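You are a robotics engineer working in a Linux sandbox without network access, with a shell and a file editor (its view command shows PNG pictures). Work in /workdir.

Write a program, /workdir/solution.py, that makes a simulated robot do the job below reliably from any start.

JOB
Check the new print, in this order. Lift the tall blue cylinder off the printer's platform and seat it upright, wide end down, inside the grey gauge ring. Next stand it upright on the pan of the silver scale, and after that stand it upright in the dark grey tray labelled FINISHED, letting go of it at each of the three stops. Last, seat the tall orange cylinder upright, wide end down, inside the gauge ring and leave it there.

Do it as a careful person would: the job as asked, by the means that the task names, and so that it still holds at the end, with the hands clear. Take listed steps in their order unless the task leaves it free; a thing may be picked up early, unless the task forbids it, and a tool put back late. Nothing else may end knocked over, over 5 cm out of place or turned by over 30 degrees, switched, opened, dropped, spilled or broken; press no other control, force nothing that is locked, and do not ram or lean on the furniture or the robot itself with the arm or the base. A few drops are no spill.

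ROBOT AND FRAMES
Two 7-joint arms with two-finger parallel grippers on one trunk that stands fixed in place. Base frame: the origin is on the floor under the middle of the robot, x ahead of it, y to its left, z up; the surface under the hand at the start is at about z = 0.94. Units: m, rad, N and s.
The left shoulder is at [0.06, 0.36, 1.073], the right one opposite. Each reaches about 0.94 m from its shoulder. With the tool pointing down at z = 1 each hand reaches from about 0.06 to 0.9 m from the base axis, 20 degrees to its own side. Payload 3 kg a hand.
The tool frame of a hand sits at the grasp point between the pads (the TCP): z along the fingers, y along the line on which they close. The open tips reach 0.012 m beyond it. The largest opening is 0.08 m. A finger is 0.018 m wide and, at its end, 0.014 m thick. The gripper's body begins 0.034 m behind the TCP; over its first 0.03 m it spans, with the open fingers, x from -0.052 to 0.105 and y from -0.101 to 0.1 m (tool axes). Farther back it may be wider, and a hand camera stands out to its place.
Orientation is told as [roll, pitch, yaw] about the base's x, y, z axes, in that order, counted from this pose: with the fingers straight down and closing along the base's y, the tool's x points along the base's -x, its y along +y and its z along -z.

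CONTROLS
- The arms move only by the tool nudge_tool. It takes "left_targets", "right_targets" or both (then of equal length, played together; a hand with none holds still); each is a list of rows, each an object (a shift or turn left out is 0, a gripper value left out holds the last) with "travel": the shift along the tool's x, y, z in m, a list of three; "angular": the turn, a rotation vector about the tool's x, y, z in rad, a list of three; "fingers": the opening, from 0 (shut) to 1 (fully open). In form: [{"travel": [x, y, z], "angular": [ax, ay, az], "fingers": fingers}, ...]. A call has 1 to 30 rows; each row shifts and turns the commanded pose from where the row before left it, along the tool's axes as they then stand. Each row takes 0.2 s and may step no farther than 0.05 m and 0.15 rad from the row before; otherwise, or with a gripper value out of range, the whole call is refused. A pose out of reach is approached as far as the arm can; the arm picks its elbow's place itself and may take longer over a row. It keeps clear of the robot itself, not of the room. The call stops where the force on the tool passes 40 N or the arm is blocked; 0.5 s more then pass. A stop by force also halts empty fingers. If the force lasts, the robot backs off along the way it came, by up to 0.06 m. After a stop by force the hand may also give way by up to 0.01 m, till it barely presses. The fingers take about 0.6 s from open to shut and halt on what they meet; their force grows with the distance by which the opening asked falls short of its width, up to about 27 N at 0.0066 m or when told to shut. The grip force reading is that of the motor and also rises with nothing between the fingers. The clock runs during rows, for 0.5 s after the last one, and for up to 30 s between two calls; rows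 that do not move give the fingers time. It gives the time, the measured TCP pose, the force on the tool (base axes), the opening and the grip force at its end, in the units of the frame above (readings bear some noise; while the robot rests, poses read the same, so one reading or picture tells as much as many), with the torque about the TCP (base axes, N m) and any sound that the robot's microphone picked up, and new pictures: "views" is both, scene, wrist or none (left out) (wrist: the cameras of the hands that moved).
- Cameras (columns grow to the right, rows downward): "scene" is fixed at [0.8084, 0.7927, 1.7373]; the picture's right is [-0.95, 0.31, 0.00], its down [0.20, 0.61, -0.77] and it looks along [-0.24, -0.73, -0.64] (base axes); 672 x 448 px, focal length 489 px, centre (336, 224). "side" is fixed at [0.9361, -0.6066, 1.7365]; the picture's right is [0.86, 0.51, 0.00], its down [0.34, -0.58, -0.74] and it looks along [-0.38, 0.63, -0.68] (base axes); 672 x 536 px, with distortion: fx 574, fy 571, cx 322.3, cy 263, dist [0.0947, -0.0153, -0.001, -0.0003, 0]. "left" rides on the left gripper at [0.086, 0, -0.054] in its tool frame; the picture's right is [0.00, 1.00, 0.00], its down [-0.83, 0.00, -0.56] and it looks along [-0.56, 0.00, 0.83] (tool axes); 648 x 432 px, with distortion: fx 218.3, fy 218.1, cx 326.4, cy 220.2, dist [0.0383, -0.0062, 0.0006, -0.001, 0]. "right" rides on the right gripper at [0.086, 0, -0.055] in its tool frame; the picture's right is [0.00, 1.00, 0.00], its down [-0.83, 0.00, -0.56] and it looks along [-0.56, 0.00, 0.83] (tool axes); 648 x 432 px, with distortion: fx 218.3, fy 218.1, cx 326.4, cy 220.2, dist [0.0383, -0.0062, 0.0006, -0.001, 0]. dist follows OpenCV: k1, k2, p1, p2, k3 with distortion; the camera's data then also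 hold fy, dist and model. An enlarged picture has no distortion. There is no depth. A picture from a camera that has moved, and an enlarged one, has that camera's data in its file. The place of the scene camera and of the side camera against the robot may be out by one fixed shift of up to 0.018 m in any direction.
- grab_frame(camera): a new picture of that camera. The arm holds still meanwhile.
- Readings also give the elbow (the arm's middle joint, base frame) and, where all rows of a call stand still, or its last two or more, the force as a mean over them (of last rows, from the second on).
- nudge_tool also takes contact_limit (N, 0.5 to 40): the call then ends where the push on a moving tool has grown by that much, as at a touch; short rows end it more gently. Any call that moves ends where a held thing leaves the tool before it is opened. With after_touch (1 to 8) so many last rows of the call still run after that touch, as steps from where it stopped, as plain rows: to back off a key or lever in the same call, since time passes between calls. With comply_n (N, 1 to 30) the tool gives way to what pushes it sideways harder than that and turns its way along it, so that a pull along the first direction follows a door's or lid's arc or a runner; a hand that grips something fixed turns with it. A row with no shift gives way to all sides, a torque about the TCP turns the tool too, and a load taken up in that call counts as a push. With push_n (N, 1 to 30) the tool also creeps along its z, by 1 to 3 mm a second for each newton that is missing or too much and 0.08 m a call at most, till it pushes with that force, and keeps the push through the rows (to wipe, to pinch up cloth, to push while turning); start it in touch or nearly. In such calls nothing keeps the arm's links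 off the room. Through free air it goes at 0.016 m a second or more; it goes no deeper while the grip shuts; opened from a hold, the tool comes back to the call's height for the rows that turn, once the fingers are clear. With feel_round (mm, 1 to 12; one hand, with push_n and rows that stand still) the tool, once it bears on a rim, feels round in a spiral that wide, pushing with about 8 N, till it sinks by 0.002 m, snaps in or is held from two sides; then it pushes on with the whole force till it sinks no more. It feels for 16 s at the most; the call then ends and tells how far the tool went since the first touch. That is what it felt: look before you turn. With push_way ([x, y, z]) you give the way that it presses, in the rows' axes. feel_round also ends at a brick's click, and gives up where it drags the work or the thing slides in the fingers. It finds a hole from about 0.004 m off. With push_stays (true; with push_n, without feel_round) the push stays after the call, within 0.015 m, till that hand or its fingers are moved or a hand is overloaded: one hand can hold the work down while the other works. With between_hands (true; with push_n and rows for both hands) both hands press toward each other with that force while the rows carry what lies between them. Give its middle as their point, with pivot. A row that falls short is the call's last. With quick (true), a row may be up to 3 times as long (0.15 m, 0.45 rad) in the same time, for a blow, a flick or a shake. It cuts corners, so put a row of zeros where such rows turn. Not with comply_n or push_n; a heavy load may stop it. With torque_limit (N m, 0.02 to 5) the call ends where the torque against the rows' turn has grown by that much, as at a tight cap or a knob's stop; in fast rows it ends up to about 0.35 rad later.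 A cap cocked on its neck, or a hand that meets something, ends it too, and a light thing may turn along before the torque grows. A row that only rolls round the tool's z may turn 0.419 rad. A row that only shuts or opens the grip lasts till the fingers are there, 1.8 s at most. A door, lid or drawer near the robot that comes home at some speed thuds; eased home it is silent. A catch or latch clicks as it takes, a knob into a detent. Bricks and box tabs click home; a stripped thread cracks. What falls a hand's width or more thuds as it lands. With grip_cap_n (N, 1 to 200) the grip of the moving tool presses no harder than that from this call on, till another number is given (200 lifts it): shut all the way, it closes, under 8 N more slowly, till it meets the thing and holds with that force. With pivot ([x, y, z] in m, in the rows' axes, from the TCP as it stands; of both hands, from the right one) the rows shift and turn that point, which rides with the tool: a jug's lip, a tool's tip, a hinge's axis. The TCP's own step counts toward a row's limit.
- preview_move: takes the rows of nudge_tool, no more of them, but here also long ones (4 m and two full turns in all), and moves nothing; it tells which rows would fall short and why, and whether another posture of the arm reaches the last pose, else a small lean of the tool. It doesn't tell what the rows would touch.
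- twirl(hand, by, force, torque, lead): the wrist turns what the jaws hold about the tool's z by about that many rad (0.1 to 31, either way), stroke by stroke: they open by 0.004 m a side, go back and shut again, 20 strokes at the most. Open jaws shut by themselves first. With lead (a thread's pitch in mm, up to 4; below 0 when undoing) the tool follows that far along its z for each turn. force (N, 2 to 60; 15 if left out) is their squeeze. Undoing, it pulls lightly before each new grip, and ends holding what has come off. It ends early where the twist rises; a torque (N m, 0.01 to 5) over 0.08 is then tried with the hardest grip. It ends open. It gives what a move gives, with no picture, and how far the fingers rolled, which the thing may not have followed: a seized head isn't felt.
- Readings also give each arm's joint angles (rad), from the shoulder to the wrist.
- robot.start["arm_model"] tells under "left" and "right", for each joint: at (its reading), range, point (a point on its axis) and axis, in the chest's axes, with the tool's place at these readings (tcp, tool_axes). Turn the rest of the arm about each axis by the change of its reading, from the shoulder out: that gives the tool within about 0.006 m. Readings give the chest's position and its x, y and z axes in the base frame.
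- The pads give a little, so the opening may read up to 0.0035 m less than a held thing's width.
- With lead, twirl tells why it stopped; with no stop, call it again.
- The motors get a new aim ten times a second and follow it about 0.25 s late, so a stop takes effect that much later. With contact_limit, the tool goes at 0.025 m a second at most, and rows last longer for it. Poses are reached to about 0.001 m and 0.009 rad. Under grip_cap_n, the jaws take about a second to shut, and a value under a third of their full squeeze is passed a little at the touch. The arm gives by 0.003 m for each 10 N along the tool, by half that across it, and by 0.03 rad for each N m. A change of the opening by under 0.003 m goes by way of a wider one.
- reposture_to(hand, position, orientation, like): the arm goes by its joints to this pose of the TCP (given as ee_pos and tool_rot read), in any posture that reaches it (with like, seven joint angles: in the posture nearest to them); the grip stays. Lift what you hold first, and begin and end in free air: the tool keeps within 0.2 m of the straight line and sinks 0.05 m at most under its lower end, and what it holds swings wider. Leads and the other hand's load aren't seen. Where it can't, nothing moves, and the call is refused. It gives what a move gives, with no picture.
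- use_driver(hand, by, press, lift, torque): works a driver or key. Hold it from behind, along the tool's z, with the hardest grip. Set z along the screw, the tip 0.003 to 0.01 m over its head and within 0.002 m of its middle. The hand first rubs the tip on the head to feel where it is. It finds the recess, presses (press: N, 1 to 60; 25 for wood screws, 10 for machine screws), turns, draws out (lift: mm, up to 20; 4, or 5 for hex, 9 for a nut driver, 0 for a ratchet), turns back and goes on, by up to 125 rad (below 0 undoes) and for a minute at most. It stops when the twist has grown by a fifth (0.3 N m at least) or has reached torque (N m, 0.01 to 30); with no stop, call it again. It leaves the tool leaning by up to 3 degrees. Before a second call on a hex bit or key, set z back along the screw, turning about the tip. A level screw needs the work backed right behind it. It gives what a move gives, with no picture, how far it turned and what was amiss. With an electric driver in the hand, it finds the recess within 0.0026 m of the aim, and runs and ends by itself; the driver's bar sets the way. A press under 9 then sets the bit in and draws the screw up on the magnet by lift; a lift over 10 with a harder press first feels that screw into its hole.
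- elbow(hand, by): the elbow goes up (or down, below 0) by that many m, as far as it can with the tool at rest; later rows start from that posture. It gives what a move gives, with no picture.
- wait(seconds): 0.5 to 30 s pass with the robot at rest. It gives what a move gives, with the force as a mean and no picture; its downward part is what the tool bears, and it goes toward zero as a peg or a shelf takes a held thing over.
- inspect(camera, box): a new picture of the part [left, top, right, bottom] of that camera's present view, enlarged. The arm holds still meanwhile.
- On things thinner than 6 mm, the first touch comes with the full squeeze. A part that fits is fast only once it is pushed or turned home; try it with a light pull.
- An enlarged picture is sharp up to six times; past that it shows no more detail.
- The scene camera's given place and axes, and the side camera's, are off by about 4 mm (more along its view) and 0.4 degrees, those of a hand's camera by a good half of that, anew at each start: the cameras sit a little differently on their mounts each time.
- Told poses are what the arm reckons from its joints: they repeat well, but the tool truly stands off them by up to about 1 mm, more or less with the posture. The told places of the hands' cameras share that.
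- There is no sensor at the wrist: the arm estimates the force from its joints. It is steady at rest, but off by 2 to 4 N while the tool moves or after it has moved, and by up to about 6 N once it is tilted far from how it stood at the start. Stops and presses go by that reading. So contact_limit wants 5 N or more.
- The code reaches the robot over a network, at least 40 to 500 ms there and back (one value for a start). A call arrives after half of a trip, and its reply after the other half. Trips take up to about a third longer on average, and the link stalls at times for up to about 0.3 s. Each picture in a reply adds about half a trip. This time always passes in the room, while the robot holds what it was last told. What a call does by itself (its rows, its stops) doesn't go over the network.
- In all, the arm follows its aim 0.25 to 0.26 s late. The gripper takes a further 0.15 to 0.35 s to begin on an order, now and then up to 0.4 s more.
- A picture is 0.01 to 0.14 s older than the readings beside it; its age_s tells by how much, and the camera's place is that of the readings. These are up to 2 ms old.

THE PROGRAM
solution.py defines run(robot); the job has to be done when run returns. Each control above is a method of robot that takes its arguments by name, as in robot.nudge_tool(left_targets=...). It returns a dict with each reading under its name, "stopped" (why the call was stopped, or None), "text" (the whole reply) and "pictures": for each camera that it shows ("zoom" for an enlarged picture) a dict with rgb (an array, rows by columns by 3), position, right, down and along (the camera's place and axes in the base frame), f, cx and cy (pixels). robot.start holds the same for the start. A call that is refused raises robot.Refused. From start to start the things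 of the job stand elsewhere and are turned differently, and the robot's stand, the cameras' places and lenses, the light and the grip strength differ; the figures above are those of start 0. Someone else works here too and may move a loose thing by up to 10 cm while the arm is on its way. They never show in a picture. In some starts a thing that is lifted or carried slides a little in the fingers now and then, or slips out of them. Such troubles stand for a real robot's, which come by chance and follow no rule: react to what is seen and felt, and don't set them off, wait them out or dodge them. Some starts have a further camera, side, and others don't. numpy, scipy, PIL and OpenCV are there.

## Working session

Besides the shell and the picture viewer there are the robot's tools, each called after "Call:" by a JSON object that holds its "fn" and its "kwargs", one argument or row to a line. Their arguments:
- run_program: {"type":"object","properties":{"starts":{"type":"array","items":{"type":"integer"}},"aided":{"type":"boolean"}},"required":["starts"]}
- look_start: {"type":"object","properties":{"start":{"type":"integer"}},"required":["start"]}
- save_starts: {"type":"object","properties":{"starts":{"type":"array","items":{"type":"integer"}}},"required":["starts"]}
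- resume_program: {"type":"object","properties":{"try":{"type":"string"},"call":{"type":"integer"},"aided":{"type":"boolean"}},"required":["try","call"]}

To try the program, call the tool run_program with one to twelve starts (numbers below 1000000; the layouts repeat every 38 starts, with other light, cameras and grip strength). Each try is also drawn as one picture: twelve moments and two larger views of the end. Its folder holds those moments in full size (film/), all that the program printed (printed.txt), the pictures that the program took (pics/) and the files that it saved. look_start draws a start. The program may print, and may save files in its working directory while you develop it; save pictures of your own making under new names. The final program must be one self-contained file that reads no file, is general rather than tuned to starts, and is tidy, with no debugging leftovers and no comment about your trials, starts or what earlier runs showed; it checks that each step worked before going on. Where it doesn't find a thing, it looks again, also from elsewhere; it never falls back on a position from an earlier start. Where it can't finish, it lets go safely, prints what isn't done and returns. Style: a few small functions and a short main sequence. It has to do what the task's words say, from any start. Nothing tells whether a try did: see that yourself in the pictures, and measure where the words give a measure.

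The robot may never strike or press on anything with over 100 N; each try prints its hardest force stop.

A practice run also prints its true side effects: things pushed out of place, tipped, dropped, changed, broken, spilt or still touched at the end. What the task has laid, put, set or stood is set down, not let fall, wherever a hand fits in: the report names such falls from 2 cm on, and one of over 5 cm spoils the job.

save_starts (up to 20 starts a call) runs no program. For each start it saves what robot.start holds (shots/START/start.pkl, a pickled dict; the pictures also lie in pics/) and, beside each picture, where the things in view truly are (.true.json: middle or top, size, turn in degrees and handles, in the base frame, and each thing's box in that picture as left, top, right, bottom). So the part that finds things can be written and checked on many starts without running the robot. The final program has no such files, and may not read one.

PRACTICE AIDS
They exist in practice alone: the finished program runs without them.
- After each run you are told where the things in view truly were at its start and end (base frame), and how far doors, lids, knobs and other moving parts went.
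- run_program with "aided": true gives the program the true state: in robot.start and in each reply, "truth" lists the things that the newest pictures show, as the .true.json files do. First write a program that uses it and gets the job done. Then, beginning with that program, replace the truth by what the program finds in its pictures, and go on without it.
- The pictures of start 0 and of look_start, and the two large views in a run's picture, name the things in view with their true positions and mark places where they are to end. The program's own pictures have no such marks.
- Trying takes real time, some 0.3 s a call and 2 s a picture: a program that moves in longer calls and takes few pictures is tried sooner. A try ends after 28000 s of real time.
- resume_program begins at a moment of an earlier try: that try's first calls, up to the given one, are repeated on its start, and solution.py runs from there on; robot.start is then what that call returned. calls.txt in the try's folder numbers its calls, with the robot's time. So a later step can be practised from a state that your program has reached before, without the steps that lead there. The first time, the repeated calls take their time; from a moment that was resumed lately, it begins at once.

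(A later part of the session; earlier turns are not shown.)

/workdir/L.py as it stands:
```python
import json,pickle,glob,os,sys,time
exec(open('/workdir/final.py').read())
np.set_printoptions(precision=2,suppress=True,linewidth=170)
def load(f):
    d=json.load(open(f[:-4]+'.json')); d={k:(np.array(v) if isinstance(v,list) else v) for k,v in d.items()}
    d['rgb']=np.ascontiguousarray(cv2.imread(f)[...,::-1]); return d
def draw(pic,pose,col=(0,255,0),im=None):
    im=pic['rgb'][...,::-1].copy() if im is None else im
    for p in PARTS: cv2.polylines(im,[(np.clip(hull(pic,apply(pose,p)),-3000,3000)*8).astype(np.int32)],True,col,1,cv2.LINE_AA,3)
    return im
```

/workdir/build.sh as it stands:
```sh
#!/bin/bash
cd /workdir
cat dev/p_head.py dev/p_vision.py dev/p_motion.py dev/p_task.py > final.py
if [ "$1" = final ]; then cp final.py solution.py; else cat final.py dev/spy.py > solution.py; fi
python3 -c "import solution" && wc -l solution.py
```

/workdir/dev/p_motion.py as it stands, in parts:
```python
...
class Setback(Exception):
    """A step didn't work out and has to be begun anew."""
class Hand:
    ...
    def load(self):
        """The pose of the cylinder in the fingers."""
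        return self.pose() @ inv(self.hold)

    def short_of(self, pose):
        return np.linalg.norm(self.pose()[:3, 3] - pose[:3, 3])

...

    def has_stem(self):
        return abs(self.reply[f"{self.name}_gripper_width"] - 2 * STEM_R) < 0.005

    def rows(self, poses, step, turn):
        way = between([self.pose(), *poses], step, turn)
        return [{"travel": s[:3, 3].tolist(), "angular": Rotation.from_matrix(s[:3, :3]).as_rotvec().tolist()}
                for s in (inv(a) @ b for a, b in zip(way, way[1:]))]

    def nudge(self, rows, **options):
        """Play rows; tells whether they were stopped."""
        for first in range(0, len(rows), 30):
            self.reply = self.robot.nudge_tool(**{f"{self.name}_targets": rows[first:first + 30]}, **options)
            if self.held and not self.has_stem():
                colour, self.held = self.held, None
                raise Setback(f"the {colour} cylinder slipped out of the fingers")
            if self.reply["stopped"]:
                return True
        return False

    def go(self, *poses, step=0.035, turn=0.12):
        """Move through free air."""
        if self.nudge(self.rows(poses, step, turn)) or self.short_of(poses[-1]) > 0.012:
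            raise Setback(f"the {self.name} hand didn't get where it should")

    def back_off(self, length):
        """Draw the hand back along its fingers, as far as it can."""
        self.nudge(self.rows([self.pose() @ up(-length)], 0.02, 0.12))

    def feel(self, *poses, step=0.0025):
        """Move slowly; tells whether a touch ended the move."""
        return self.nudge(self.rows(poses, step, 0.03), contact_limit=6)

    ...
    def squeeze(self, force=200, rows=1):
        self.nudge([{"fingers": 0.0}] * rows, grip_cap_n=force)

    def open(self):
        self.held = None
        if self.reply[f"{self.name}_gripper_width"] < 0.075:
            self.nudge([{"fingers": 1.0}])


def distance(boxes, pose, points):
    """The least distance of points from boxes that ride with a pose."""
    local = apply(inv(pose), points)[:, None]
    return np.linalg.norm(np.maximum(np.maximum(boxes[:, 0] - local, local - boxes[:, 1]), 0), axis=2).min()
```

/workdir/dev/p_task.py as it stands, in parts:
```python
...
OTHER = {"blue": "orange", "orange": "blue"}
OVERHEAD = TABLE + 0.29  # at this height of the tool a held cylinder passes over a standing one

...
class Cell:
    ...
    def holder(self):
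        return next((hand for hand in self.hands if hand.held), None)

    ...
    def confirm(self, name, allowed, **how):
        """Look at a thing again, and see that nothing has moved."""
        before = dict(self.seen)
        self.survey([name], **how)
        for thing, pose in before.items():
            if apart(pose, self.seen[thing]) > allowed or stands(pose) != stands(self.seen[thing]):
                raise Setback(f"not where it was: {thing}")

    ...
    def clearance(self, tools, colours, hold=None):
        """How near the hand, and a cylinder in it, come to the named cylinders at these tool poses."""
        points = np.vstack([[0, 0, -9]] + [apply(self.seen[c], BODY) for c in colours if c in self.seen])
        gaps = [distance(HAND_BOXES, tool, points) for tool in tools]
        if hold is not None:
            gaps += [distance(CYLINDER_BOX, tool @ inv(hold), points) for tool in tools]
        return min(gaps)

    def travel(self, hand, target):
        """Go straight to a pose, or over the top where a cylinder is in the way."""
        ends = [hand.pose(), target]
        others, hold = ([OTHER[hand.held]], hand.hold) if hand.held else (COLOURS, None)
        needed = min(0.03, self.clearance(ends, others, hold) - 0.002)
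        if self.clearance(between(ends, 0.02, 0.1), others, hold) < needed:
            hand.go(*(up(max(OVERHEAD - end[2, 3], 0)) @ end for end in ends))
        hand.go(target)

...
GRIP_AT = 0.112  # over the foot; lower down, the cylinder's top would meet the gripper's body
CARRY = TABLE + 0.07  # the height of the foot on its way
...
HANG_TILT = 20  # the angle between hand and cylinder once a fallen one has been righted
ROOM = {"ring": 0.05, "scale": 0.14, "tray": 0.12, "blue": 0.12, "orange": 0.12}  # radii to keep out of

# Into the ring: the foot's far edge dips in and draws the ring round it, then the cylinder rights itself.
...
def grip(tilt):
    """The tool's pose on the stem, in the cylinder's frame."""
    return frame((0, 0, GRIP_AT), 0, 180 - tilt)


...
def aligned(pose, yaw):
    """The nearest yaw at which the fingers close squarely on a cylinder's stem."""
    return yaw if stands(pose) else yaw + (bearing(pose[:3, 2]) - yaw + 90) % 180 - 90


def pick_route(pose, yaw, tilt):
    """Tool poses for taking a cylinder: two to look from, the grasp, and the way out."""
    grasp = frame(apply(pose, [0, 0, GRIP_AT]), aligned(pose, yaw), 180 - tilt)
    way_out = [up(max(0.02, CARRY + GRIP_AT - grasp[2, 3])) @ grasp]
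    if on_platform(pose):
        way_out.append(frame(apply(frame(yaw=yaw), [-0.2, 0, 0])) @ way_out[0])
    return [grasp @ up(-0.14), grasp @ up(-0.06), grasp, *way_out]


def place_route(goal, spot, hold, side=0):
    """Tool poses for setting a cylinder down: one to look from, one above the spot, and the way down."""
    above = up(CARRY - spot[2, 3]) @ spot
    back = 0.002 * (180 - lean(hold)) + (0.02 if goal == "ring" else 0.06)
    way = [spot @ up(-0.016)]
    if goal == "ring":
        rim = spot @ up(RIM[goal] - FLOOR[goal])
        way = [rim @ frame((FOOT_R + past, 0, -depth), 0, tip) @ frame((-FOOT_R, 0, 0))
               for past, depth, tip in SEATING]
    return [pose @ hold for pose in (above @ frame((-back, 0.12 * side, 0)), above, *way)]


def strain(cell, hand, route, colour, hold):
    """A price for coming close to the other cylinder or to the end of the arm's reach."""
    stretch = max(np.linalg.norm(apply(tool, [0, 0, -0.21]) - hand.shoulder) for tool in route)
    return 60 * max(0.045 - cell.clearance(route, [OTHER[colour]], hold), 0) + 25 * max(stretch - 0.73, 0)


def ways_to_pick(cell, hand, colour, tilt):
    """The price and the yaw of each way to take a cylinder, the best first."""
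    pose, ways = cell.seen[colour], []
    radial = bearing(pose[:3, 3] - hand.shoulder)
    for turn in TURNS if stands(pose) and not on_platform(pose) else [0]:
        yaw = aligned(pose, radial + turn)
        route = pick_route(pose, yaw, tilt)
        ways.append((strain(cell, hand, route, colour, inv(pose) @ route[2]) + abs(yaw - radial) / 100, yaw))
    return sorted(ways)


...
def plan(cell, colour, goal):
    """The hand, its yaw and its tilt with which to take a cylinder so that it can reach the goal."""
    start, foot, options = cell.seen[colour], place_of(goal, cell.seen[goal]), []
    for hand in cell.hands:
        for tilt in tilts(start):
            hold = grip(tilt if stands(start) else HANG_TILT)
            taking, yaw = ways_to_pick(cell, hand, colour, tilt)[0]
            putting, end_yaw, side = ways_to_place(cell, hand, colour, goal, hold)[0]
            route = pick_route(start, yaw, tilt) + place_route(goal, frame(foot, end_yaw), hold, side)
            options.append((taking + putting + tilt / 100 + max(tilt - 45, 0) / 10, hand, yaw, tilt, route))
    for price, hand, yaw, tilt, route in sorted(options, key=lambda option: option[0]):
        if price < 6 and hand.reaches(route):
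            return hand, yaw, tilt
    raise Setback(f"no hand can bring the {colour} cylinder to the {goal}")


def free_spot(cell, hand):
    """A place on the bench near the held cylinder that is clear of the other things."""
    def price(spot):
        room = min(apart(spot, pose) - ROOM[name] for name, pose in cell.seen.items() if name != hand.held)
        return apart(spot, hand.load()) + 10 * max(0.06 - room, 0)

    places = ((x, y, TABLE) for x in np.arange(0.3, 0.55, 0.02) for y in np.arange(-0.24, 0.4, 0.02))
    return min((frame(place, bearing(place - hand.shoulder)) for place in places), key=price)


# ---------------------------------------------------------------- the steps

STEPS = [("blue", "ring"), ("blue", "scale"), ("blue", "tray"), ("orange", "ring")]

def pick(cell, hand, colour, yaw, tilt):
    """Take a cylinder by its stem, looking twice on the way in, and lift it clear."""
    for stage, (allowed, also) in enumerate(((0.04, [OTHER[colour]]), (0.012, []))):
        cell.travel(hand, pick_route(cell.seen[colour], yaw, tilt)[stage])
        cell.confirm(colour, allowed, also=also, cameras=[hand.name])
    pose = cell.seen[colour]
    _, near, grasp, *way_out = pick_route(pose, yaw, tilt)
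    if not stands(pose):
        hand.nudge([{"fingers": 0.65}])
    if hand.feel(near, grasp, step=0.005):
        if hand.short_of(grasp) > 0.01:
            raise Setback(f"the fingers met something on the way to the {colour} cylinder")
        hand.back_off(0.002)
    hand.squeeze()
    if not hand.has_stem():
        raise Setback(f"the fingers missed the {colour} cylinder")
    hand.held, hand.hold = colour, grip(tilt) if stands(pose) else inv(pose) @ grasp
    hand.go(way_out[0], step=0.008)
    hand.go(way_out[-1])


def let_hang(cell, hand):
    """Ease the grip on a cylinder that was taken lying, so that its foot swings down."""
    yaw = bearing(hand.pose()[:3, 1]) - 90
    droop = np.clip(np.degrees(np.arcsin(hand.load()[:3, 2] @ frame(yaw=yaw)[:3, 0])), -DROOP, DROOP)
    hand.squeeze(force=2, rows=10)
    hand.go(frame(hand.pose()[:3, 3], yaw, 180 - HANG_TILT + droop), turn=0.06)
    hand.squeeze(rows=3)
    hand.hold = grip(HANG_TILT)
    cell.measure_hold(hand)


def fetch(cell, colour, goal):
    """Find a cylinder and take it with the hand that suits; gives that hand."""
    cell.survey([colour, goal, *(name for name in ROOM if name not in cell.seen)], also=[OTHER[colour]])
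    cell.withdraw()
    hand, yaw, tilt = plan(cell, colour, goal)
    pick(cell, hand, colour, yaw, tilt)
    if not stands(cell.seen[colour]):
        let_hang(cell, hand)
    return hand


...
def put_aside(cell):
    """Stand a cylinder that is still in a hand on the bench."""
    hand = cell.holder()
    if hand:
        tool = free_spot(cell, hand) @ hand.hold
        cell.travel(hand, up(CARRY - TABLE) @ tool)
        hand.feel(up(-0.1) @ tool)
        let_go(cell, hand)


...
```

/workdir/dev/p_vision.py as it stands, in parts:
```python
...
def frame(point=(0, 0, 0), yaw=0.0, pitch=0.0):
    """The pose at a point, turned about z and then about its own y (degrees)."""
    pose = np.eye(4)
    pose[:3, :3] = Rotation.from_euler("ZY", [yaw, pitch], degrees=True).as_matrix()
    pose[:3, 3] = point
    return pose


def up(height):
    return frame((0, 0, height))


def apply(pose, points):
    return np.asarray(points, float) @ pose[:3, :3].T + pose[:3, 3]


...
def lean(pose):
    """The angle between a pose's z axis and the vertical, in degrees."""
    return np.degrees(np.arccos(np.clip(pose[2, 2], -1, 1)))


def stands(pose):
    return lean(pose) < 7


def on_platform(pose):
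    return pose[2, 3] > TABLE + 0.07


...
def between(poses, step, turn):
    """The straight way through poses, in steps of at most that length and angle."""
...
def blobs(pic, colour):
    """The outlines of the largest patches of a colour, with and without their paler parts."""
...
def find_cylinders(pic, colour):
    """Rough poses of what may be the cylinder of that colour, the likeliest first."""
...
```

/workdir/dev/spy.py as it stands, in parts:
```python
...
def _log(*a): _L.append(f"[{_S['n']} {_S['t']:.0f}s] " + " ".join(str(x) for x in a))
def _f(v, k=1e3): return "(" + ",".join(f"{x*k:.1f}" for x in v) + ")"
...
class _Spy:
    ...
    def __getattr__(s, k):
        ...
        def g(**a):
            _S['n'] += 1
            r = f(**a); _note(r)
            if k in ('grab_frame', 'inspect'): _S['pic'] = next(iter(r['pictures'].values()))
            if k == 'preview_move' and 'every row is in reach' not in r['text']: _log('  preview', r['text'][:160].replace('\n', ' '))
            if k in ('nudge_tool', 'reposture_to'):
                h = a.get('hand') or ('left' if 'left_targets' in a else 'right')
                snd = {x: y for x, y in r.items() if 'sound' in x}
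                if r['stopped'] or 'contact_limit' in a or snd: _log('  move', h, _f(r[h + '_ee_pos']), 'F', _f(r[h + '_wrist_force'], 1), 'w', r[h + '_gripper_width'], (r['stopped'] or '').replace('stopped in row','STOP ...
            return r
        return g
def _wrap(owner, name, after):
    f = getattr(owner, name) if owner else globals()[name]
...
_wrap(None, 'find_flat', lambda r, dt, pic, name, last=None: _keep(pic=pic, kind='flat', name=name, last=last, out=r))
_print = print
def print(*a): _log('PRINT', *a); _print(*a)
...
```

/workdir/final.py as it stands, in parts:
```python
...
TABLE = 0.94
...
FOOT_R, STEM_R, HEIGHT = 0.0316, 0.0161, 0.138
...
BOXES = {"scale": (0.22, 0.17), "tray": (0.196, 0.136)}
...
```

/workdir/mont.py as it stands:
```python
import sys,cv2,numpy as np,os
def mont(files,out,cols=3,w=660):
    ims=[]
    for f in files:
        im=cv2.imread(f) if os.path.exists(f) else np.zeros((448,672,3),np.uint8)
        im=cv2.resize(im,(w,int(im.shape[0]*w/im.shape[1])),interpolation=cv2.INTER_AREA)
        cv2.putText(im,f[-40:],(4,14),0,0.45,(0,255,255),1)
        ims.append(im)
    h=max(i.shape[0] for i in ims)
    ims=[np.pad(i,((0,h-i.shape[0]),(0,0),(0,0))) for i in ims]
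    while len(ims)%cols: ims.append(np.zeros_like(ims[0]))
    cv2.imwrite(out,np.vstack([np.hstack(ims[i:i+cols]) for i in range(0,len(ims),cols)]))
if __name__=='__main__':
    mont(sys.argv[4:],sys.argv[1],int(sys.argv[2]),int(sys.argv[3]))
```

```bash
cd /workdir && python3 - <<'E'
p='dev/p_motion.py'; s=open(p).read()
s=s.replace('''    def has_stem(self):
        return abs(self.reply[f"{self.name}_gripper_width"] - 2 * STEM_R) < 0.005
''','''    def width(self):
        return self.reply[f"{self.name}_gripper_width"]
''')
s=s.replace("if self.held and not self.has_stem():","if self.held and self.width() < STEM_R:")
s=s.replace('''if self.reply[f"{self.name}_gripper_width"] < 0.075:''','''if self.width() < 0.075:''')
open(p,'w').write(s)

p='dev/p_task.py'; s=open(p).read()
s=s.replace('''ROOM = {"ring": 0.05, "scale": 0.14, "tray": 0.12, "blue": 0.12, "orange": 0.12}  # radii to keep out of
''','')
s=s.replace('''OVERHEAD = TABLE + 0.29''','''KEEP_OUT = {**BOXES, "ring": (0.09, 0.09), "blue": (0.16, 0.16), "orange": (0.16, 0.16)}  # sizes from above
OVERHEAD = TABLE + 0.29''')
s=s.replace('''    def travel(self, hand, target):''','''    def room(self, colour, points):
        """How far points lie from all things but that cylinder, as seen from above."""
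        return min(distance(np.outer([-0.5, 0.5], [*KEEP_OUT[name], 2])[None], pose, points)
                   for name, pose in self.seen.items() if name != colour)

    def travel(self, hand, target):''')
a=s.index('def pick_route('); b=s.index('def place_route(')
s=s[:a]+'''def pick_route(cell, colour, yaw, tilt):
    """Tool poses for taking a cylinder: two to look from, the grasp, and the way out.

    It is taken by the stem, or by the foot if it lies where the fingers don't fit beside the stem.
    """
    pose = cell.seen[colour]
    grasp = frame(apply(pose, [0, 0, GRIP_AT]), aligned(pose, yaw), 180 - tilt)
    lift = max(0.02, CARRY + GRIP_AT - grasp[2, 3])
    if not stands(pose) and cell.room(colour, apply(grasp, [[0, -0.033, 0], [0, 0.033, 0]])) < 0.02:
        grasp[:3, 3], lift = apply(up(0.008) @ pose, [0, 0, 0.007]), 0.05
    way_out = [up(lift) @ grasp]
    if on_platform(pose):
        way_out.append(frame(apply(frame(yaw=yaw), [-0.2, 0, 0])) @ way_out[0])
    return [grasp @ up(-0.14), grasp @ up(-0.06), grasp, *way_out]


'''+s[b:]
s=s.replace("route = pick_route(pose, yaw, tilt)\n","route = pick_route(cell, colour, yaw, tilt)\n")
s=s.replace("route = pick_route(start, yaw, tilt) +","route = pick_route(cell, colour, yaw, tilt) +")
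s=s.replace('''    return 60 * max(0.045 - cell.clearance(route, [OTHER[colour]], hold), 0) + 25 * max(stretch - 0.73, 0)''',
'''    gap = cell.clearance(route, [OTHER[colour]], hold)
    return 60 * max(0.045 - gap, 0) + 10 * (gap == 0) + 25 * max(stretch - 0.73, 0)''')
a=s.index('def free_spot('); b=s.index('# ---------------------------------------------------------------- the steps')
s=s[:a]+'''def free_shift(cell, hand):
    """The least shift that brings the held cylinder over a clear part of the bench."""
    axis = apply(hand.load(), [[0, 0, h] for h in (0, HEIGHT / 2, HEIGHT)])
    shifts = (np.r_[[x, y] - axis[1, :2], 0] for x in np.arange(0.3, 0.6, 0.02) for y in np.arange(-0.24, 0.44, 0.02))
    return frame(min(shifts, key=lambda s: np.linalg.norm(s) + 20 * max(0.065 - cell.room(hand.held, axis + s), 0)))


'''+s[b:]
a=s.index('def pick('); b=s.index('def let_hang(')
s=s[:a]+'''def by_foot(pose, grasp):
    return (inv(pose) @ grasp)[2, 3] < HEIGHT / 2


def pick(cell, hand, colour, yaw, tilt):
    """Take a cylinder, looking twice on the way in, and lift it clear."""
    for stage, (allowed, also) in enumerate(((0.04, [OTHER[colour]]), (0.012, []))):
        cell.travel(hand, pick_route(cell, colour, yaw, tilt)[stage])
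        cell.confirm(colour, allowed, also=also, cameras=[hand.name])
    pose = cell.seen[colour]
    _, near, grasp, *way_out = pick_route(cell, colour, yaw, tilt)
    if not stands(pose) and not by_foot(pose, grasp):
        hand.nudge([{"fingers": 0.65}])
    if hand.feel(near, grasp, step=0.005):
        if hand.short_of(grasp) > 0.012:
            raise Setback(f"the fingers met something on the way to the {colour} cylinder")
        hand.back_off(0.002)
    hand.squeeze()
    if hand.width() < STEM_R:
        raise Setback(f"the fingers missed the {colour} cylinder")
    hand.held, hand.hold = colour, grip(tilt) if stands(pose) else inv(pose) @ grasp
    hand.go(way_out[0], step=0.008)
    if on_platform(pose):
        hand.go(way_out[1])


'''+s[b:]
s=s.replace("for name in ROOM if name","for name in KEEP_OUT if name")
s=s.replace('''    if not stands(cell.seen[colour]):
        let_hang(cell, hand)
''','''    if by_foot(hand.load(), hand.pose()):
        put_aside(cell)
        raise Setback(f"the fallen {colour} cylinder had to be moved into the open first")
    if not stands(hand.load()):
        let_hang(cell, hand)
''')
s=s.replace('''    """Stand a cylinder that is still in a hand on the bench."""
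    hand = cell.holder()
    if hand:
        tool = free_spot(cell, hand) @ hand.hold
        cell.travel(hand, up(CARRY - TABLE) @ tool)
        hand.feel(up(-0.1) @ tool)
''','''    """Set a cylinder that is still in a hand down on the bench, as it is held."""
    hand = cell.holder()
    if hand:
        cell.travel(hand, free_shift(cell, hand) @ hand.pose())
        hand.feel(up(TABLE + 0.012 - hand.pose()[2, 3]) @ hand.pose())
''')
open(p,'w').write(s)

p='dev/spy.py'; s=open(p).read()
s=s.replace("if r['stopped'] or 'contact_limit' in a or snd:","if r['stopped'] or 'contact_limit' in a or snd or 'grip_cap_n' in a or abs(r[h + '_gripper_width'] - _S.get(h, .08)) > .002 and r[h + '_gripper_width'] < .075:")
s=s.replace("""            return r
        return g
def _wrap""","""                _S[h] = r[h + '_gripper_width']
            return r
        return g
def _wrap""")
s=s.replace("_print = print","""_INJECT = None
if _INJECT:
    _sight = sight
    def sight(cell, hand, goal, attempt):
        if 'rng' not in _S:
            _S['rng'] = rng = np.random.default_rng(int(abs(cell.robot.start['pictures']['scene']['rgb'].astype(int).sum())) + _INJECT)
            _S['when'] = [STEPS[i] for i in rng.choice(len(STEPS), min(2, len(STEPS)), replace=False)]
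        rng = _S['rng']
        if (hand.held, goal) in _S['when']:
            _S['when'].remove((hand.held, goal))
            a, b = hand.pose(), hand.pose(); b[:2, 3] = cell.seen[goal][:2, 3]; b[2, 3] = CARRY + GRIP_AT
            way = between([a, b], .02, .1); k = rng.integers(len(way)); m = way[k]
            if cell.clearance(way[:k + 1], [OTHER[hand.held]], hand.hold) > .02:
                hand.go(m); t = rng.uniform(0, 360); c = m @ inv(hand.hold)
                tip = frame(m[:3, 3], t, rng.uniform(12, 25)) @ frame(yaw=-t) @ frame(-m[:3, 3]) @ m
                hand.nudge(hand.rows([tip], .03, .12)); _log('INJECT drop', hand.held, goal, _f(m[:3, 3]), f'dir {t:.0f}')
                hand.held = None; hand.nudge([{'fingers': 1.0}] * 4); raise Setback('injected drop')
        return _sight(cell, hand, goal, attempt)
_print = print""")
open(p,'w').write(s)
E
sed -i 's/^_INJECT = None/_INJECT = 1/' dev/spy.py; ./build.sh
```

```text
950 solution.py
```

Call:
{"fn": "run_program", "kwargs": {
  "starts": [15,16,17,18],
  "aided": true
}}

```text
start 15: the program ran to its end; ended at 266 s after 194 calls; force stops 0; side effects: blue cylinder tipped; picture: runs/020_start15/film.png
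truly, at the start (base frame, m): cylinder middle [0.91, -0.167, 1.113], turned 90.0 degrees; gauge ring top [0.58, 0.02, 0.946], turned 90.0 degrees; bench scale pan top [0.462, -0.15, 0.958], turned 90.0 degrees; finished tray top [0.564, 0.243, 0.944], turned 43.0 degrees; cylinder middle [0.378, 0.138, 1.009], turned -24.0 degrees; bench scale middle [0.48, -0.15, 0.949], turned 90.0 degrees; bench scale tare button middle [0.566, -0.095, 0.959], slid to -0.0 (shut 0.0, open 0.002); finished tray middle [0.564, 0.243, 0.957], turned 43.0 degrees; gauge ring middle [0.58, 0.02, 0.952], turned 90.0 degrees; cube with shifted layers middle [0.731, 0.327, 0.952], turned 136.0 degrees
truly, at the end (base frame, m): cylinder middle [0.358, 0.341, 0.964], turned 36.0 degrees; gauge ring top [0.585, 0.018, 0.946], turned 91.0 degrees; bench scale pan top [0.462, -0.15, 0.958], turned 90.0 degrees; finished tray top [0.564, 0.243, 0.944], turned 43.0 degrees; cylinder middle [0.378, 0.138, 1.009], turned -24.0 degrees
truly, parts that move: bench scale tare button slides from 0 (shut) to 2 (open) mm: -0 at the start, -0 to -0 on the way, -0 at the end; filament feed lever turns from 0 (shut) to 60 (open) degrees: -0 at the start, -0 to -0 on the way, -0 at the end; print head slides from -5 (shut) to 125 (open) mm: -0 at the start, -0 to -0 on the way, -0 at the end; print platform slides from 0 (shut) to 160 (open) mm: 0 at the start, 0 to 0 on the way, -0 at the end; upright cable chain slides from -2 (shut) to 168 (open) mm: 0 at the start, 0 to 0 on the way, 0 at the end; printer gantry slides from 0 (shut) to 168 (open) mm: 0 at the start, 0 to 0.1 on the way, 0.1 at the end; printer stop key slides from 0 (shut) to 3 (open) mm: -0 at the start, -0 to -0 on the way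, -0 at the end; printer heat key slides from 0 (shut) to 3 (open) mm: -0 at the start, -0 to -0 on the way, -0 at the end
Setback: injected drop.
Setback: the fallen blue cylinder had to be moved into the open first.
Setback: can't find: blue.
Setback: can't find: blue.
Setback: can't find: blue.
Setback: can't find: blue.
Setback: can't find: blue.
Setback: can't find: blue.
Setback: can't find: blue.
Setback: can't find: blue.
Not done: the blue cylinder to the ring.
Not done: the blue cylinder to the scale.
Not done: the blue cylinder to the tray.
Not done: the orange cylinder to the ring.

start 16: the program ran to its end; ended at 259 s after 168 calls; force stops 0; side effects: blue cylinder tipped; blue cylinder was dropped, not set down; cylinder was let fall 7 cm into its place; picture: runs/020_start16/film.png
truly, at the start (base frame, m): cylinder middle [0.96, -0.267, 1.113], turned 90.0 degrees; gauge ring top [0.63, -0.08, 0.946], turned 90.0 degrees; bench scale pan top [0.512, -0.25, 0.958], turned 90.0 degrees; finished tray top [0.649, 0.077, 0.944], turned -170.0 degrees; cylinder middle [0.616, 0.258, 1.009], turned 3.0 degrees; bench scale middle [0.53, -0.25, 0.949], turned 90.0 degrees; bench scale tare button middle [0.616, -0.195, 0.959], slid to -0.0 (shut 0.0, open 0.002); finished tray middle [0.649, 0.077, 0.957], turned -170.0 degrees; cube with shifted layers middle [0.781, 0.227, 0.952], turned 136.0 degrees; glue stick cap middle [0.89, 0.235, 1.022], turned -100.0 degrees
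truly, at the end (base frame, m): cylinder middle [0.471, -0.092, 0.964], turned 92.0 degrees; gauge ring top [0.637, -0.078, 0.946], turned 90.0 degrees; bench scale pan top [0.512, -0.25, 0.958], turned 90.0 degrees; finished tray top [0.649, 0.077, 0.944], turned -170.0 degrees; cylinder middle [0.616, 0.258, 1.009], turned 3.0 degrees
truly, parts that move: bench scale tare button slides from 0 (shut) to 2 (open) mm: -0 at the start, -0 to -0 on the way, -0 at the end; print head slides from -5 (shut) to 125 (open) mm: -0 at the start, -0 to -0 on the way, -0 at the end; filament feed lever turns from 0 (shut) to 60 (open) degrees: -0 at the start, -0 to -0 on the way, -0 at the end; print platform slides from 0 (shut) to 160 (open) mm: 0 at the start, 0 to 0 on the way, 0 at the end; upright cable chain slides from -2 (shut) to 168 (open) mm: 0 at the start, 0 to 0.1 on the way, 0.1 at the end; printer gantry slides from 0 (shut) to 168 (open) mm: 0 at the start, 0 to 0.1 on the way, 0.1 at the end; printer stop key slides from 0 (shut) to 3 (open) mm: -0 at the start, -0 to -0 on the way, -0 at the end; printer heat key slides from 0 (shut) to 3 (open) mm: -0 at the start, -0 to -0 on the way, -0 at the end
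Setback: injected drop.
Setback: can't find: blue.
Setback: can't find: blue.
Setback: can't find: blue.
Setback: can't find: blue.
Setback: can't find: blue.
Setback: can't find: blue.
Setback: can't find: blue.
Setback: can't find: blue.
Setback: can't find: blue.
Not done: the blue cylinder to the scale.
Not done: the blue cylinder to the tray.
Not done: the orange cylinder to the ring.

start 17: the program ran to its end; ended at 219 s after 128 calls; force stops 0; side effects: blue cylinder tipped; picture: runs/020_start17/film.png
truly, at the start (base frame, m): cylinder middle [0.86, -0.217, 1.113], turned 90.0 degrees; gauge ring top [0.53, -0.03, 0.946], turned 90.0 degrees; bench scale pan top [0.412, -0.2, 0.958], turned 90.0 degrees; finished tray top [0.541, 0.235, 0.944], turned -67.0 degrees; cylinder middle [0.314, 0.246, 1.009], turned 135.0 degrees; bench scale tare button middle [0.516, -0.145, 0.959], slid to -0.0 (shut 0.0, open 0.002); finished tray middle [0.541, 0.235, 0.957], turned -67.0 degrees; bench scale middle [0.43, -0.2, 0.949], turned 90.0 degrees; print platform middle [0.86, -0.217, 1.036], slid to 0.0 (shut 0.0, open 0.16); glue stick cap middle [0.79, 0.285, 1.022], turned -100.0 degrees; filament feed lever middle [0.935, -0.196, 1.361], turned to -0.0 degrees (shut 0.0, open 60.0); cube with shifted layers middle [0.681, 0.277, 0.952], turned 136.0 degrees; print head middle [0.954, -0.173, 1.289], slid to -0.0 (shut -0.005, open 0.125); end of the filament strand middle [0.935, -0.163, 1.38], turned 90.0 degrees; gauge ring middle [0.53, -0.03, 0.952], turned 90.0 degrees; upright cable chain middle [0.929, -0.094, 1.155], slid to 0.0 (shut -0.002, open 0.168)
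truly, at the end (base frame, m): cylinder middle [0.382, 0.004, 0.964], turned 149.0 degrees; gauge ring top [0.53, -0.03, 0.946], turned 90.0 degrees; bench scale pan top [0.412, -0.2, 0.958], turned 90.0 degrees; finished tray top [0.541, 0.235, 0.944], turned -67.0 degrees; cylinder middle [0.314, 0.246, 1.009], turned 135.0 degrees; cone middle [0.533, 0.635, 0.971], turned 136.0 degrees
truly, parts that move: bench scale tare button slides from 0 (shut) to 2 (open) mm: -0 at the start, -0 to -0 on the way, -0 at the end; print platform slides from 0 (shut) to 160 (open) mm: 0 at the start, 0 to 0 on the way, 0 at the end; filament feed lever turns from 0 (shut) to 60 (open) degrees: -0 at the start, -0 to -0 on the way, -0 at the end; print head slides from -5 (shut) to 125 (open) mm: -0 at the start, -0 to -0 on the way, -0 at the end; upright cable chain slides from -2 (shut) to 168 (open) mm: 0 at the start, 0 to 0 on the way, 0 at the end; printer print key slides from 0 (shut) to 3 (open) mm: -0 at the start, -0 to -0 on the way, -0 at the end; printer home key slides from 0 (shut) to 3 (open) mm: -0 at the start, -0 to -0 on the way, -0 at the end; printer stop key slides from 0 (shut) to 3 (open) mm: -0 at the start, -0 to -0 on the way, -0 at the end
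Setback: injected drop.
Setback: the fallen blue cylinder had to be moved into the open first.
Setback: can't find: blue.
Setback: can't find: blue.
Setback: can't find: blue.
Setback: can't find: blue.
Setback: can't find: blue.
Setback: can't find: blue.
Setback: can't find: blue.
Setback: can't find: blue.
Not done: the blue cylinder to the ring.
Not done: the blue cylinder to the scale.
Not done: the blue cylinder to the tray.
Not done: the orange cylinder to the ring.

start 18: the program ran to its end; ended at 401 s after 208 calls; force stops 0; side effects: none; picture: runs/020_start18/film.png
truly, at the start (base frame, m): cylinder middle [0.96, -0.267, 1.113], turned 90.0 degrees; gauge ring top [0.63, -0.08, 0.946], turned 90.0 degrees; bench scale pan top [0.512, -0.25, 0.958], turned 90.0 degrees; finished tray top [0.56, 0.266, 0.944], turned -95.0 degrees; cylinder middle [0.375, 0.125, 1.009], turned 2.0 degrees; finished tray middle [0.56, 0.266, 0.957], turned -95.0 degrees; bench scale middle [0.53, -0.25, 0.949], turned 90.0 degrees; bench scale tare button middle [0.616, -0.195, 0.959], slid to -0.0 (shut 0.0, open 0.002)
truly, at the end (base frame, m): cylinder middle [0.558, 0.266, 1.013], turned 150.0 degrees; gauge ring top [0.647, -0.082, 0.946], turned 91.0 degrees; bench scale pan top [0.512, -0.25, 0.958], turned 90.0 degrees; finished tray top [0.56, 0.266, 0.944], turned -95.0 degrees; cylinder middle [0.647, -0.082, 1.015], turned -25.0 degrees
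truly, parts that move: bench scale tare button slides from 0 (shut) to 2 (open) mm: -0 at the start, -0 to -0 on the way, -0 at the end; print head slides from -5 (shut) to 125 (open) mm: -0 at the start, -0 to -0 on the way, -0 at the end; filament feed lever turns from 0 (shut) to 60 (open) degrees: -0 at the start, -0 to -0 on the way, -0 at the end; upright cable chain slides from -2 (shut) to 168 (open) mm: 0 at the start, 0 to 0.1 on the way, 0.1 at the end; print platform slides from 0 (shut) to 160 (open) mm: 0 at the start, 0 to 0 on the way, 0 at the end; printer gantry slides from 0 (shut) to 168 (open) mm: 0 at the start, 0 to 0.2 on the way, 0.2 at the end; printer stop key slides from 0 (shut) to 3 (open) mm: -0 at the start, -0 to -0 on the way, -0 at the end; printer heat key slides from 0 (shut) to 3 (open) mm: -0 at the start, -0 to -0 on the way, -0 at the end
Setback: injected drop.
Setback: the blue cylinder didn't come to rest on the ring.
Setback: not where it was: orange.
Setback: not where it was: orange.
Setback: injected drop.
Setback: the orange cylinder didn't come to rest on the ring.
```

```bash
cd /workdir && for s in 15 16 17; do echo == $s; grep -A22 INJECT runs/020_start$s/log.txt | cut -c1-150 | head -24; done; echo == 18; grep -B4 -E "PRINT" runs/020_start18/log.txt | cut -c1-200
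```

```text
== 15
[21 35s] INJECT drop blue ring (594.0,-13.4,1130.1) dir 304
[22 37s] PRINT Setback: injected drop.
[28 42s] look right blue:(590.9,1.7,987.0) lean93 err(-5.9,-1.8,3.4) truetilt 93 ring:NONE orange:NONE 5.2s
[30 42s] look left ring:NONE orange:(377.4,139.3,939.4) err(-0.3,1.3,-0.6)  1.4s
[33 52s] look right ring:NONE orange:(372.1,137.0,944.7) err(-5.7,-0.8,4.7)  1.4s
[37 58s] look left ring:NONE orange:(377.8,140.0,938.8) err(0.0,2.2,-1.2)  1.3s
[41 65s] look right ring:NONE orange:NONE 2.6s
[44 72s] look left ring:NONE orange:NONE 0.5s
[48 78s] look right ring:(580.0,17.5,964.0) err(-3.0,0.5,0.0) orange:(372.3,138.2,943.8) err(-5.3,0.3,3.8)  1.2s
[50 82s] PLAN blue ring left tilt 0 yaw -47 0.2s
[53 87s] look left blue:(598.5,4.4,982.7) lean93 err(2.2,1.4,-1.0) truetilt 93 orange:NONE 0.9s
[56 90s] look left blue:(598.7,3.9,983.1) lean94 err(2.4,0.9,-1.5) truetilt 93 0.6s
[57 94s]   move left (593.4,8.9,990.1) F (-0.7,-0.1,0.4) w 0.08  
[58 96s]   move left (593.5,8.9,990.2) F (-0.5,-0.1,0.3) w 0.0623  
[62 110s]   move left (401.7,293.8,978.7) F (-0.7,0.6,0.3) w 0.0623 STOP 28 (left hand): touch; the commanded pose now lies on the row's line, as far 
[64 113s] PRINT Setback: the fallen blue cylinder had to be moved into the open first.
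[68 116s] look right blue:NONE ring:(580.0,17.5,964.0) err(-5.0,-0.5,0.0) orange:NONE 2.4s
[71 116s] look left blue:(404.7,291.8,969.3) lean96 err(-0.0,1.1,-2.4) truetilt 97 orange:(377.2,139.4,939.6) err(-0.4,1.4,-0.4)  1.9s
[72 116s] PLAN blue ring left tilt 0 yaw -47 0.2s
[76 124s] look left blue:(406.5,291.4,971.7) lean98 err(1.8,0.3,-1.9) truetilt 97 orange:(380.5,135.3,936.7) err(2.6,-2.6,-3.3)  1.8s
[80 127s] look left blue:NONE 3.3s
[80 127s] PRINT Setback: can't find: blue.
[84 135s] look right blue:NONE ring:(580.0,17.5,964.0) err(-5.0,-0.5,0.0) orange:NONE 2.5s
== 16
[48 83s] INJECT drop blue scale (628.0,-93.5,1121.6) dir 26
[49 85s] PRINT Setback: injected drop.
[54 91s] look right blue:(541.9,-86.8,968.3) lean96 err(2.5,1.3,-3.3) truetilt 97 scale:(532.5,-250.0,958.0) err(2.5,-0.0,0.0) orange:(618.2,258.0,938
[55 91s] PLAN blue scale right tilt 0 yaw 3 0.1s
[59 98s] look right blue:(540.2,-89.2,972.0) lean97 err(0.8,-0.2,-0.7) truetilt 97 orange:(619.3,260.8,937.3) err(3.1,2.9,-2.7)  1.8s
[62 102s] look right blue:NONE 1.7s
[62 102s] PRINT Setback: can't find: blue.
[67 109s] look right blue:(542.2,-86.9,968.1) lean96 err(2.7,1.4,-3.7) truetilt 97 scale:(532.5,-250.0,958.0) err(2.5,-0.0,0.0) orange:(618.6,258.3,93
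[68 109s] PLAN blue scale right tilt 0 yaw 3 0.1s
[72 117s] look right blue:(540.3,-89.4,972.0) lean97 err(0.9,-0.4,-0.6) truetilt 97 orange:(619.3,260.3,937.4) err(3.2,2.4,-2.6)  1.7s
[75 121s] look right blue:NONE 1.7s
[75 121s] PRINT Setback: can't find: blue.
[80 128s] look right blue:(541.9,-86.9,968.2) lean96 err(2.4,1.3,-3.5) truetilt 97 scale:(532.5,-250.0,958.0) err(2.5,-0.0,0.0) orange:(618.4,258.2,93
[81 128s] PLAN blue scale right tilt 0 yaw 3 0.0s
[85 136s] look right blue:(540.3,-89.5,972.1) lean97 err(0.9,-0.4,-0.4) truetilt 97 orange:(619.0,260.0,937.8) err(2.9,2.1,-2.2)  1.7s
[88 140s] look right blue:NONE 1.6s
[88 140s] PRINT Setback: can't find: blue.
[93 147s] look right blue:(542.2,-86.8,968.3) lean96 err(2.8,1.4,-3.4) truetilt 97 scale:(532.5,-250.0,958.0) err(2.5,-0.0,0.0) orange:(618.6,258.4,93
[94 147s] PLAN blue scale right tilt 0 yaw 3 0.1s
[98 155s] look right blue:(540.4,-89.4,972.0) lean97 err(1.0,-0.4,-0.6) truetilt 97 orange:(619.5,260.8,937.2) err(3.4,2.9,-2.8)  1.9s
[101 159s] look right blue:NONE 1.7s
[101 159s] PRINT Setback: can't find: blue.
[106 166s] look right blue:(542.0,-86.9,968.4) lean96 err(2.6,1.3,-3.3) truetilt 97 scale:(532.5,-250.0,958.0) err(2.5,-0.0,0.0) orange:(618.4,258.4,9
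== 17
[20 38s] INJECT drop blue ring (623.6,-192.7,1158.7) dir 311
[21 41s] PRINT Setback: injected drop.
[24 44s] look right blue:(584.1,-211.6,968.1) lean88 err(-0.7,-3.0,-3.2) truetilt 88 ring:(527.5,-37.5,964.0) err(-2.5,-7.5,0.0) orange:NONE 1.0s
[25 44s] PLAN blue ring right tilt 0 yaw 49 0.1s
[28 49s] look right blue:(583.6,-212.3,968.5) lean87 err(-1.3,-3.6,-1.9) truetilt 88 orange:NONE 1.1s
[31 52s] look right blue:(583.4,-212.1,969.3) lean88 err(-1.5,-3.5,-2.4) truetilt 88 0.6s
[32 57s]   move right (579.5,-217.1,976.6) F (-1.4,-1.2,-0.7) w 0.08  
[33 59s]   move right (579.6,-216.9,976.7) F (-0.7,-1.4,0.2) w 0.0622  
[36 70s]   move right (419.6,46.9,976.7) F (-1.7,-0.6,2.4) w 0.0622 STOP 24 (right hand): touch; the commanded pose now lies on the row's line, as far
[38 73s] PRINT Setback: the fallen blue cylinder had to be moved into the open first.
[42 79s] look right blue:(426.1,53.9,968.3) lean97 err(-0.9,-1.7,-4.7) truetilt 97 ring:(527.5,-37.5,964.0) err(-2.5,-7.5,0.0) orange:NONE 1.4s
[43 79s] PLAN blue ring right tilt 0 yaw 49 0.2s
[46 85s] look right blue:(425.6,51.8,971.2) lean98 err(-1.1,-3.7,-3.0) truetilt 97 orange:NONE 1.1s
[49 88s] look right blue:NONE 1.5s
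[49 88s] PRINT Setback: can't find: blue.
[53 96s] look right blue:(425.9,54.0,968.1) lean97 err(-1.1,-1.5,-4.9) truetilt 97 ring:(527.5,-37.5,964.0) err(-2.5,-7.5,0.0) orange:NONE 1.1s
[54 96s] PLAN blue ring right tilt 0 yaw 49 0.2s
[57 102s] look right blue:(425.9,51.7,970.7) lean98 err(-0.9,-3.8,-3.4) truetilt 97 orange:NONE 1.1s
[60 106s] look right blue:NONE 1.6s
[60 106s] PRINT Setback: can't find: blue.
[64 113s] look right blue:(426.2,53.7,968.3) lean97 err(-0.8,-1.8,-4.6) truetilt 97 ring:(527.5,-37.5,964.0) err(-2.5,-7.5,0.0) orange:NONE 1.1s
[65 113s] PLAN blue ring right tilt 0 yaw 49 0.2s
[68 119s] look right blue:(425.8,51.7,971.0) lean98 err(-0.9,-3.8,-3.2) truetilt 97 orange:NONE 1.2s
== 18
[14 25s] look right blue:(961.4,-270.7,1044.2) err(1.5,-3.7,0.2)  1.1s
[15 31s]   move right (960.8,-270.3,1156.8) F (0.5,1.3,0.6) w 0.0801  
[16 33s]   move right (960.6,-270.5,1156.9) F (-0.3,2.4,3.6) w 0.0321  
[20 42s] INJECT drop blue ring (630.0,-82.5,1122.0) dir 327
[21 44s] PRINT Setback: injected drop.
--
[46 83s] ring (631.2,-86.4,962.2)err(1.2,-5.4,-1.8)
[49 86s] hold tcp in cyl (-0.1,4.0,122.9) tilt 17.5 lean 0.1 err(0.5,-4.2,-2.8) truetilt 1
[50 94s]   move left (650.8,-96.8,1085.2) F (0.5,0.3,-1.4) w 0.0321  
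[51 96s]   move left (637.4,-86.6,1083.2) F (1.0,1.4,-1.1) w 0.0321 STOP 8 (left hand): touch; the commanded pose now lies on the row's line, as far along as  
[52 98s] PRINT Setback: the blue cylinder didn't come to rest on the ring.
--
[76 139s] look right blue:(639.5,-86.2,945.9) err(2.3,-2.3,-0.1)  1.2s
[77 144s]   move right (639.6,-86.4,1057.4) F (2.3,0.6,0.3) w 0.0798  
[78 146s]   move right (639.5,-86.3,1057.4) F (1.8,0.8,0.2) w 0.0321  
[82 151s] look right scale:(530.0,-247.5,958.0) err(0.0,2.5,0.0) orange:(376.2,123.9,939.4) err(1.3,-1.1,-0.6)  3.0s
[82 151s] PRINT Setback: not where it was: orange.
--
[117 225s] look left blue:(562.1,261.0,943.3) err(4.0,-5.0,-0.7)  tray:(560.0,265.0,975.0) err(0.0,-1.0,0.0) 2.6s
[121 231s] look right orange:(371.1,97.5,960.9) lean76 err(4.8,38.9,-31.7)  ring:(637.5,-87.5,964.0) err(0.5,-2.5,0.0) blue:(558.6,265.6,944.1) err(0.7,-0.5,0.1)  1.9s
[122 231s] PLAN orange ring right tilt 0 yaw 83 0.1s
[126 239s] look right orange:(377.2,124.3,938.3) err(2.5,-0.6,-1.7)  blue:(561.2,265.9,943.4) err(3.2,-0.2,-0.6)  1.9s
[126 239s] PRINT Setback: not where it was: orange.
--
[139 263s] look right orange:(377.4,123.7,940.1) err(2.5,-1.3,0.1)  1.1s
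[140 268s]   move right (377.8,123.6,1051.8) F (1.4,0.7,-0.4) w 0.0801  
[141 270s]   move right (377.6,123.7,1051.7) F (2.0,1.0,-0.4) w 0.0321  
[144 276s] INJECT drop orange ring (469.6,48.4,1122.3) dir 217
[145 278s] PRINT Setback: injected drop.
--
[166 311s] ring (638.3,-88.1,964.2)err(1.3,-3.1,0.2)
[169 316s] hold tcp in cyl (-0.3,3.6,111.7) tilt 9.7 lean 0.8 err(1.7,-2.7,-0.1) truetilt 1
[170 324s]   move right (656.3,-79.6,1075.2) F (2.7,1.1,-0.5) w 0.0321  
[171 326s]   move right (642.9,-83.2,1075.0) F (1.5,0.8,-0.5) w 0.0321 STOP 7 (right hand): touch; the commanded pose now lies on the row's line, as far along as 
[172 328s] PRINT Setback: the orange cylinder didn't come to rest on the ring.
```

```bash
cd /workdir && cat > showfind.py <<'E'
from L import *
import mont
fs=[]
for a in sys.argv[1:]:
    run,calls=a.split(':'); V=pickle.load(open(f'runs/{run}/fits.pkl','rb'))
    for c in calls.split(','):
        col=c[-1]; c=int(c[:-1])
        v=[v for v in V if v['kind']=='find' and v['call']<=c and v['colour'][0]==col][-1]; pic=v['pic']; im=pic['rgb'][...,::-1].copy()
        for b in blobs(pic,v['colour']): cv2.polylines(im,[b],True,(0,0,255))
        F=find_cylinders(pic,v['colour'])
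        for p,k in zip(F,((0,255,0),(255,255,0),(255,0,255),(0,255,255))): draw(pic,p,k,im)
        print(run,v['call'],[(p[:3,3].round(3).tolist(),round(lean(p))) for p in F])
        fs.append(f'/tmp/{run}_{c}.png'); cv2.imwrite(fs[-1],im)
mont.mont(fs,'mine/m1.png',3,560)
E
python3 showfind.py 020_start15:80b 020_start16:62b 020_start17:49b 020_start18:121o,82o 020_start15:28b; grep -n "orange:(" runs/020_start18/log.txt | sed 's/.*\(\[[0-9]* \).*look \([a-z]*\).*orange:/\1 \2 /' | cut -c1-70 | head -12
```

```text
020_start15 78 [([0.356, 0.345, 0.886], 0), ([0.362, 0.338, 0.882], 0)]
020_start16 61 [([0.465, -0.092, 0.887], 0)]
020_start17 48 [([0.379, -0.004, 0.884], 0)]
020_start18 119 [([0.379, 0.166, 0.915], 95), ([0.943, -0.201, 1.015], 97)]
020_start18 81 [([0.377, 0.132, 0.932], 0), ([0.376, 0.127, 0.942], 94)]
020_start15 25 [([0.581, -0.003, 0.988], 95), ([0.614, 0.067, 0.933], 95)]
[5  right (372.4,107.3,953.9) lean77 err(5.8,49.0,-39.6)  6.8s
[7  left (379.3,120.3,937.5) err(4.0,-4.8,-2.5)  3.2s
[26  right (372.8,106.3,954.7) lean77 err(6.4,47.9,-38.8)  2.5s
[69  right (374.5,118.1,945.1) lean77 err(7.9,59.9,-48.7)  4.1s
[82  right (376.2,123.9,939.4) err(1.3,-1.1,-0.6)  3.0s
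[96  right (374.1,117.6,945.3) lean78 err(7.4,59.5,-49.0)  4.2s
[121  right (371.1,97.5,960.9) lean76 err(4.8,38.9,-31.7)  ring:(637.5
[126  right (377.2,124.3,938.3) err(2.5,-0.6,-1.7)  blue:(561.2,265.9,
[131  right (375.1,125.3,938.9) err(0.3,0.2,-1.1)  ring:(637.5,-87.5,9
[136  right (377.2,123.8,939.7) err(2.3,-1.2,-0.3)  blue:(561.1,265.3,
[139  right (377.4,123.7,940.1) err(2.5,-1.3,0.1)  1.1s
[150  right (528.7,101.7,941.1) err(-0.1,-2.4,1.1)  ring:(635.0,-87.5,
```

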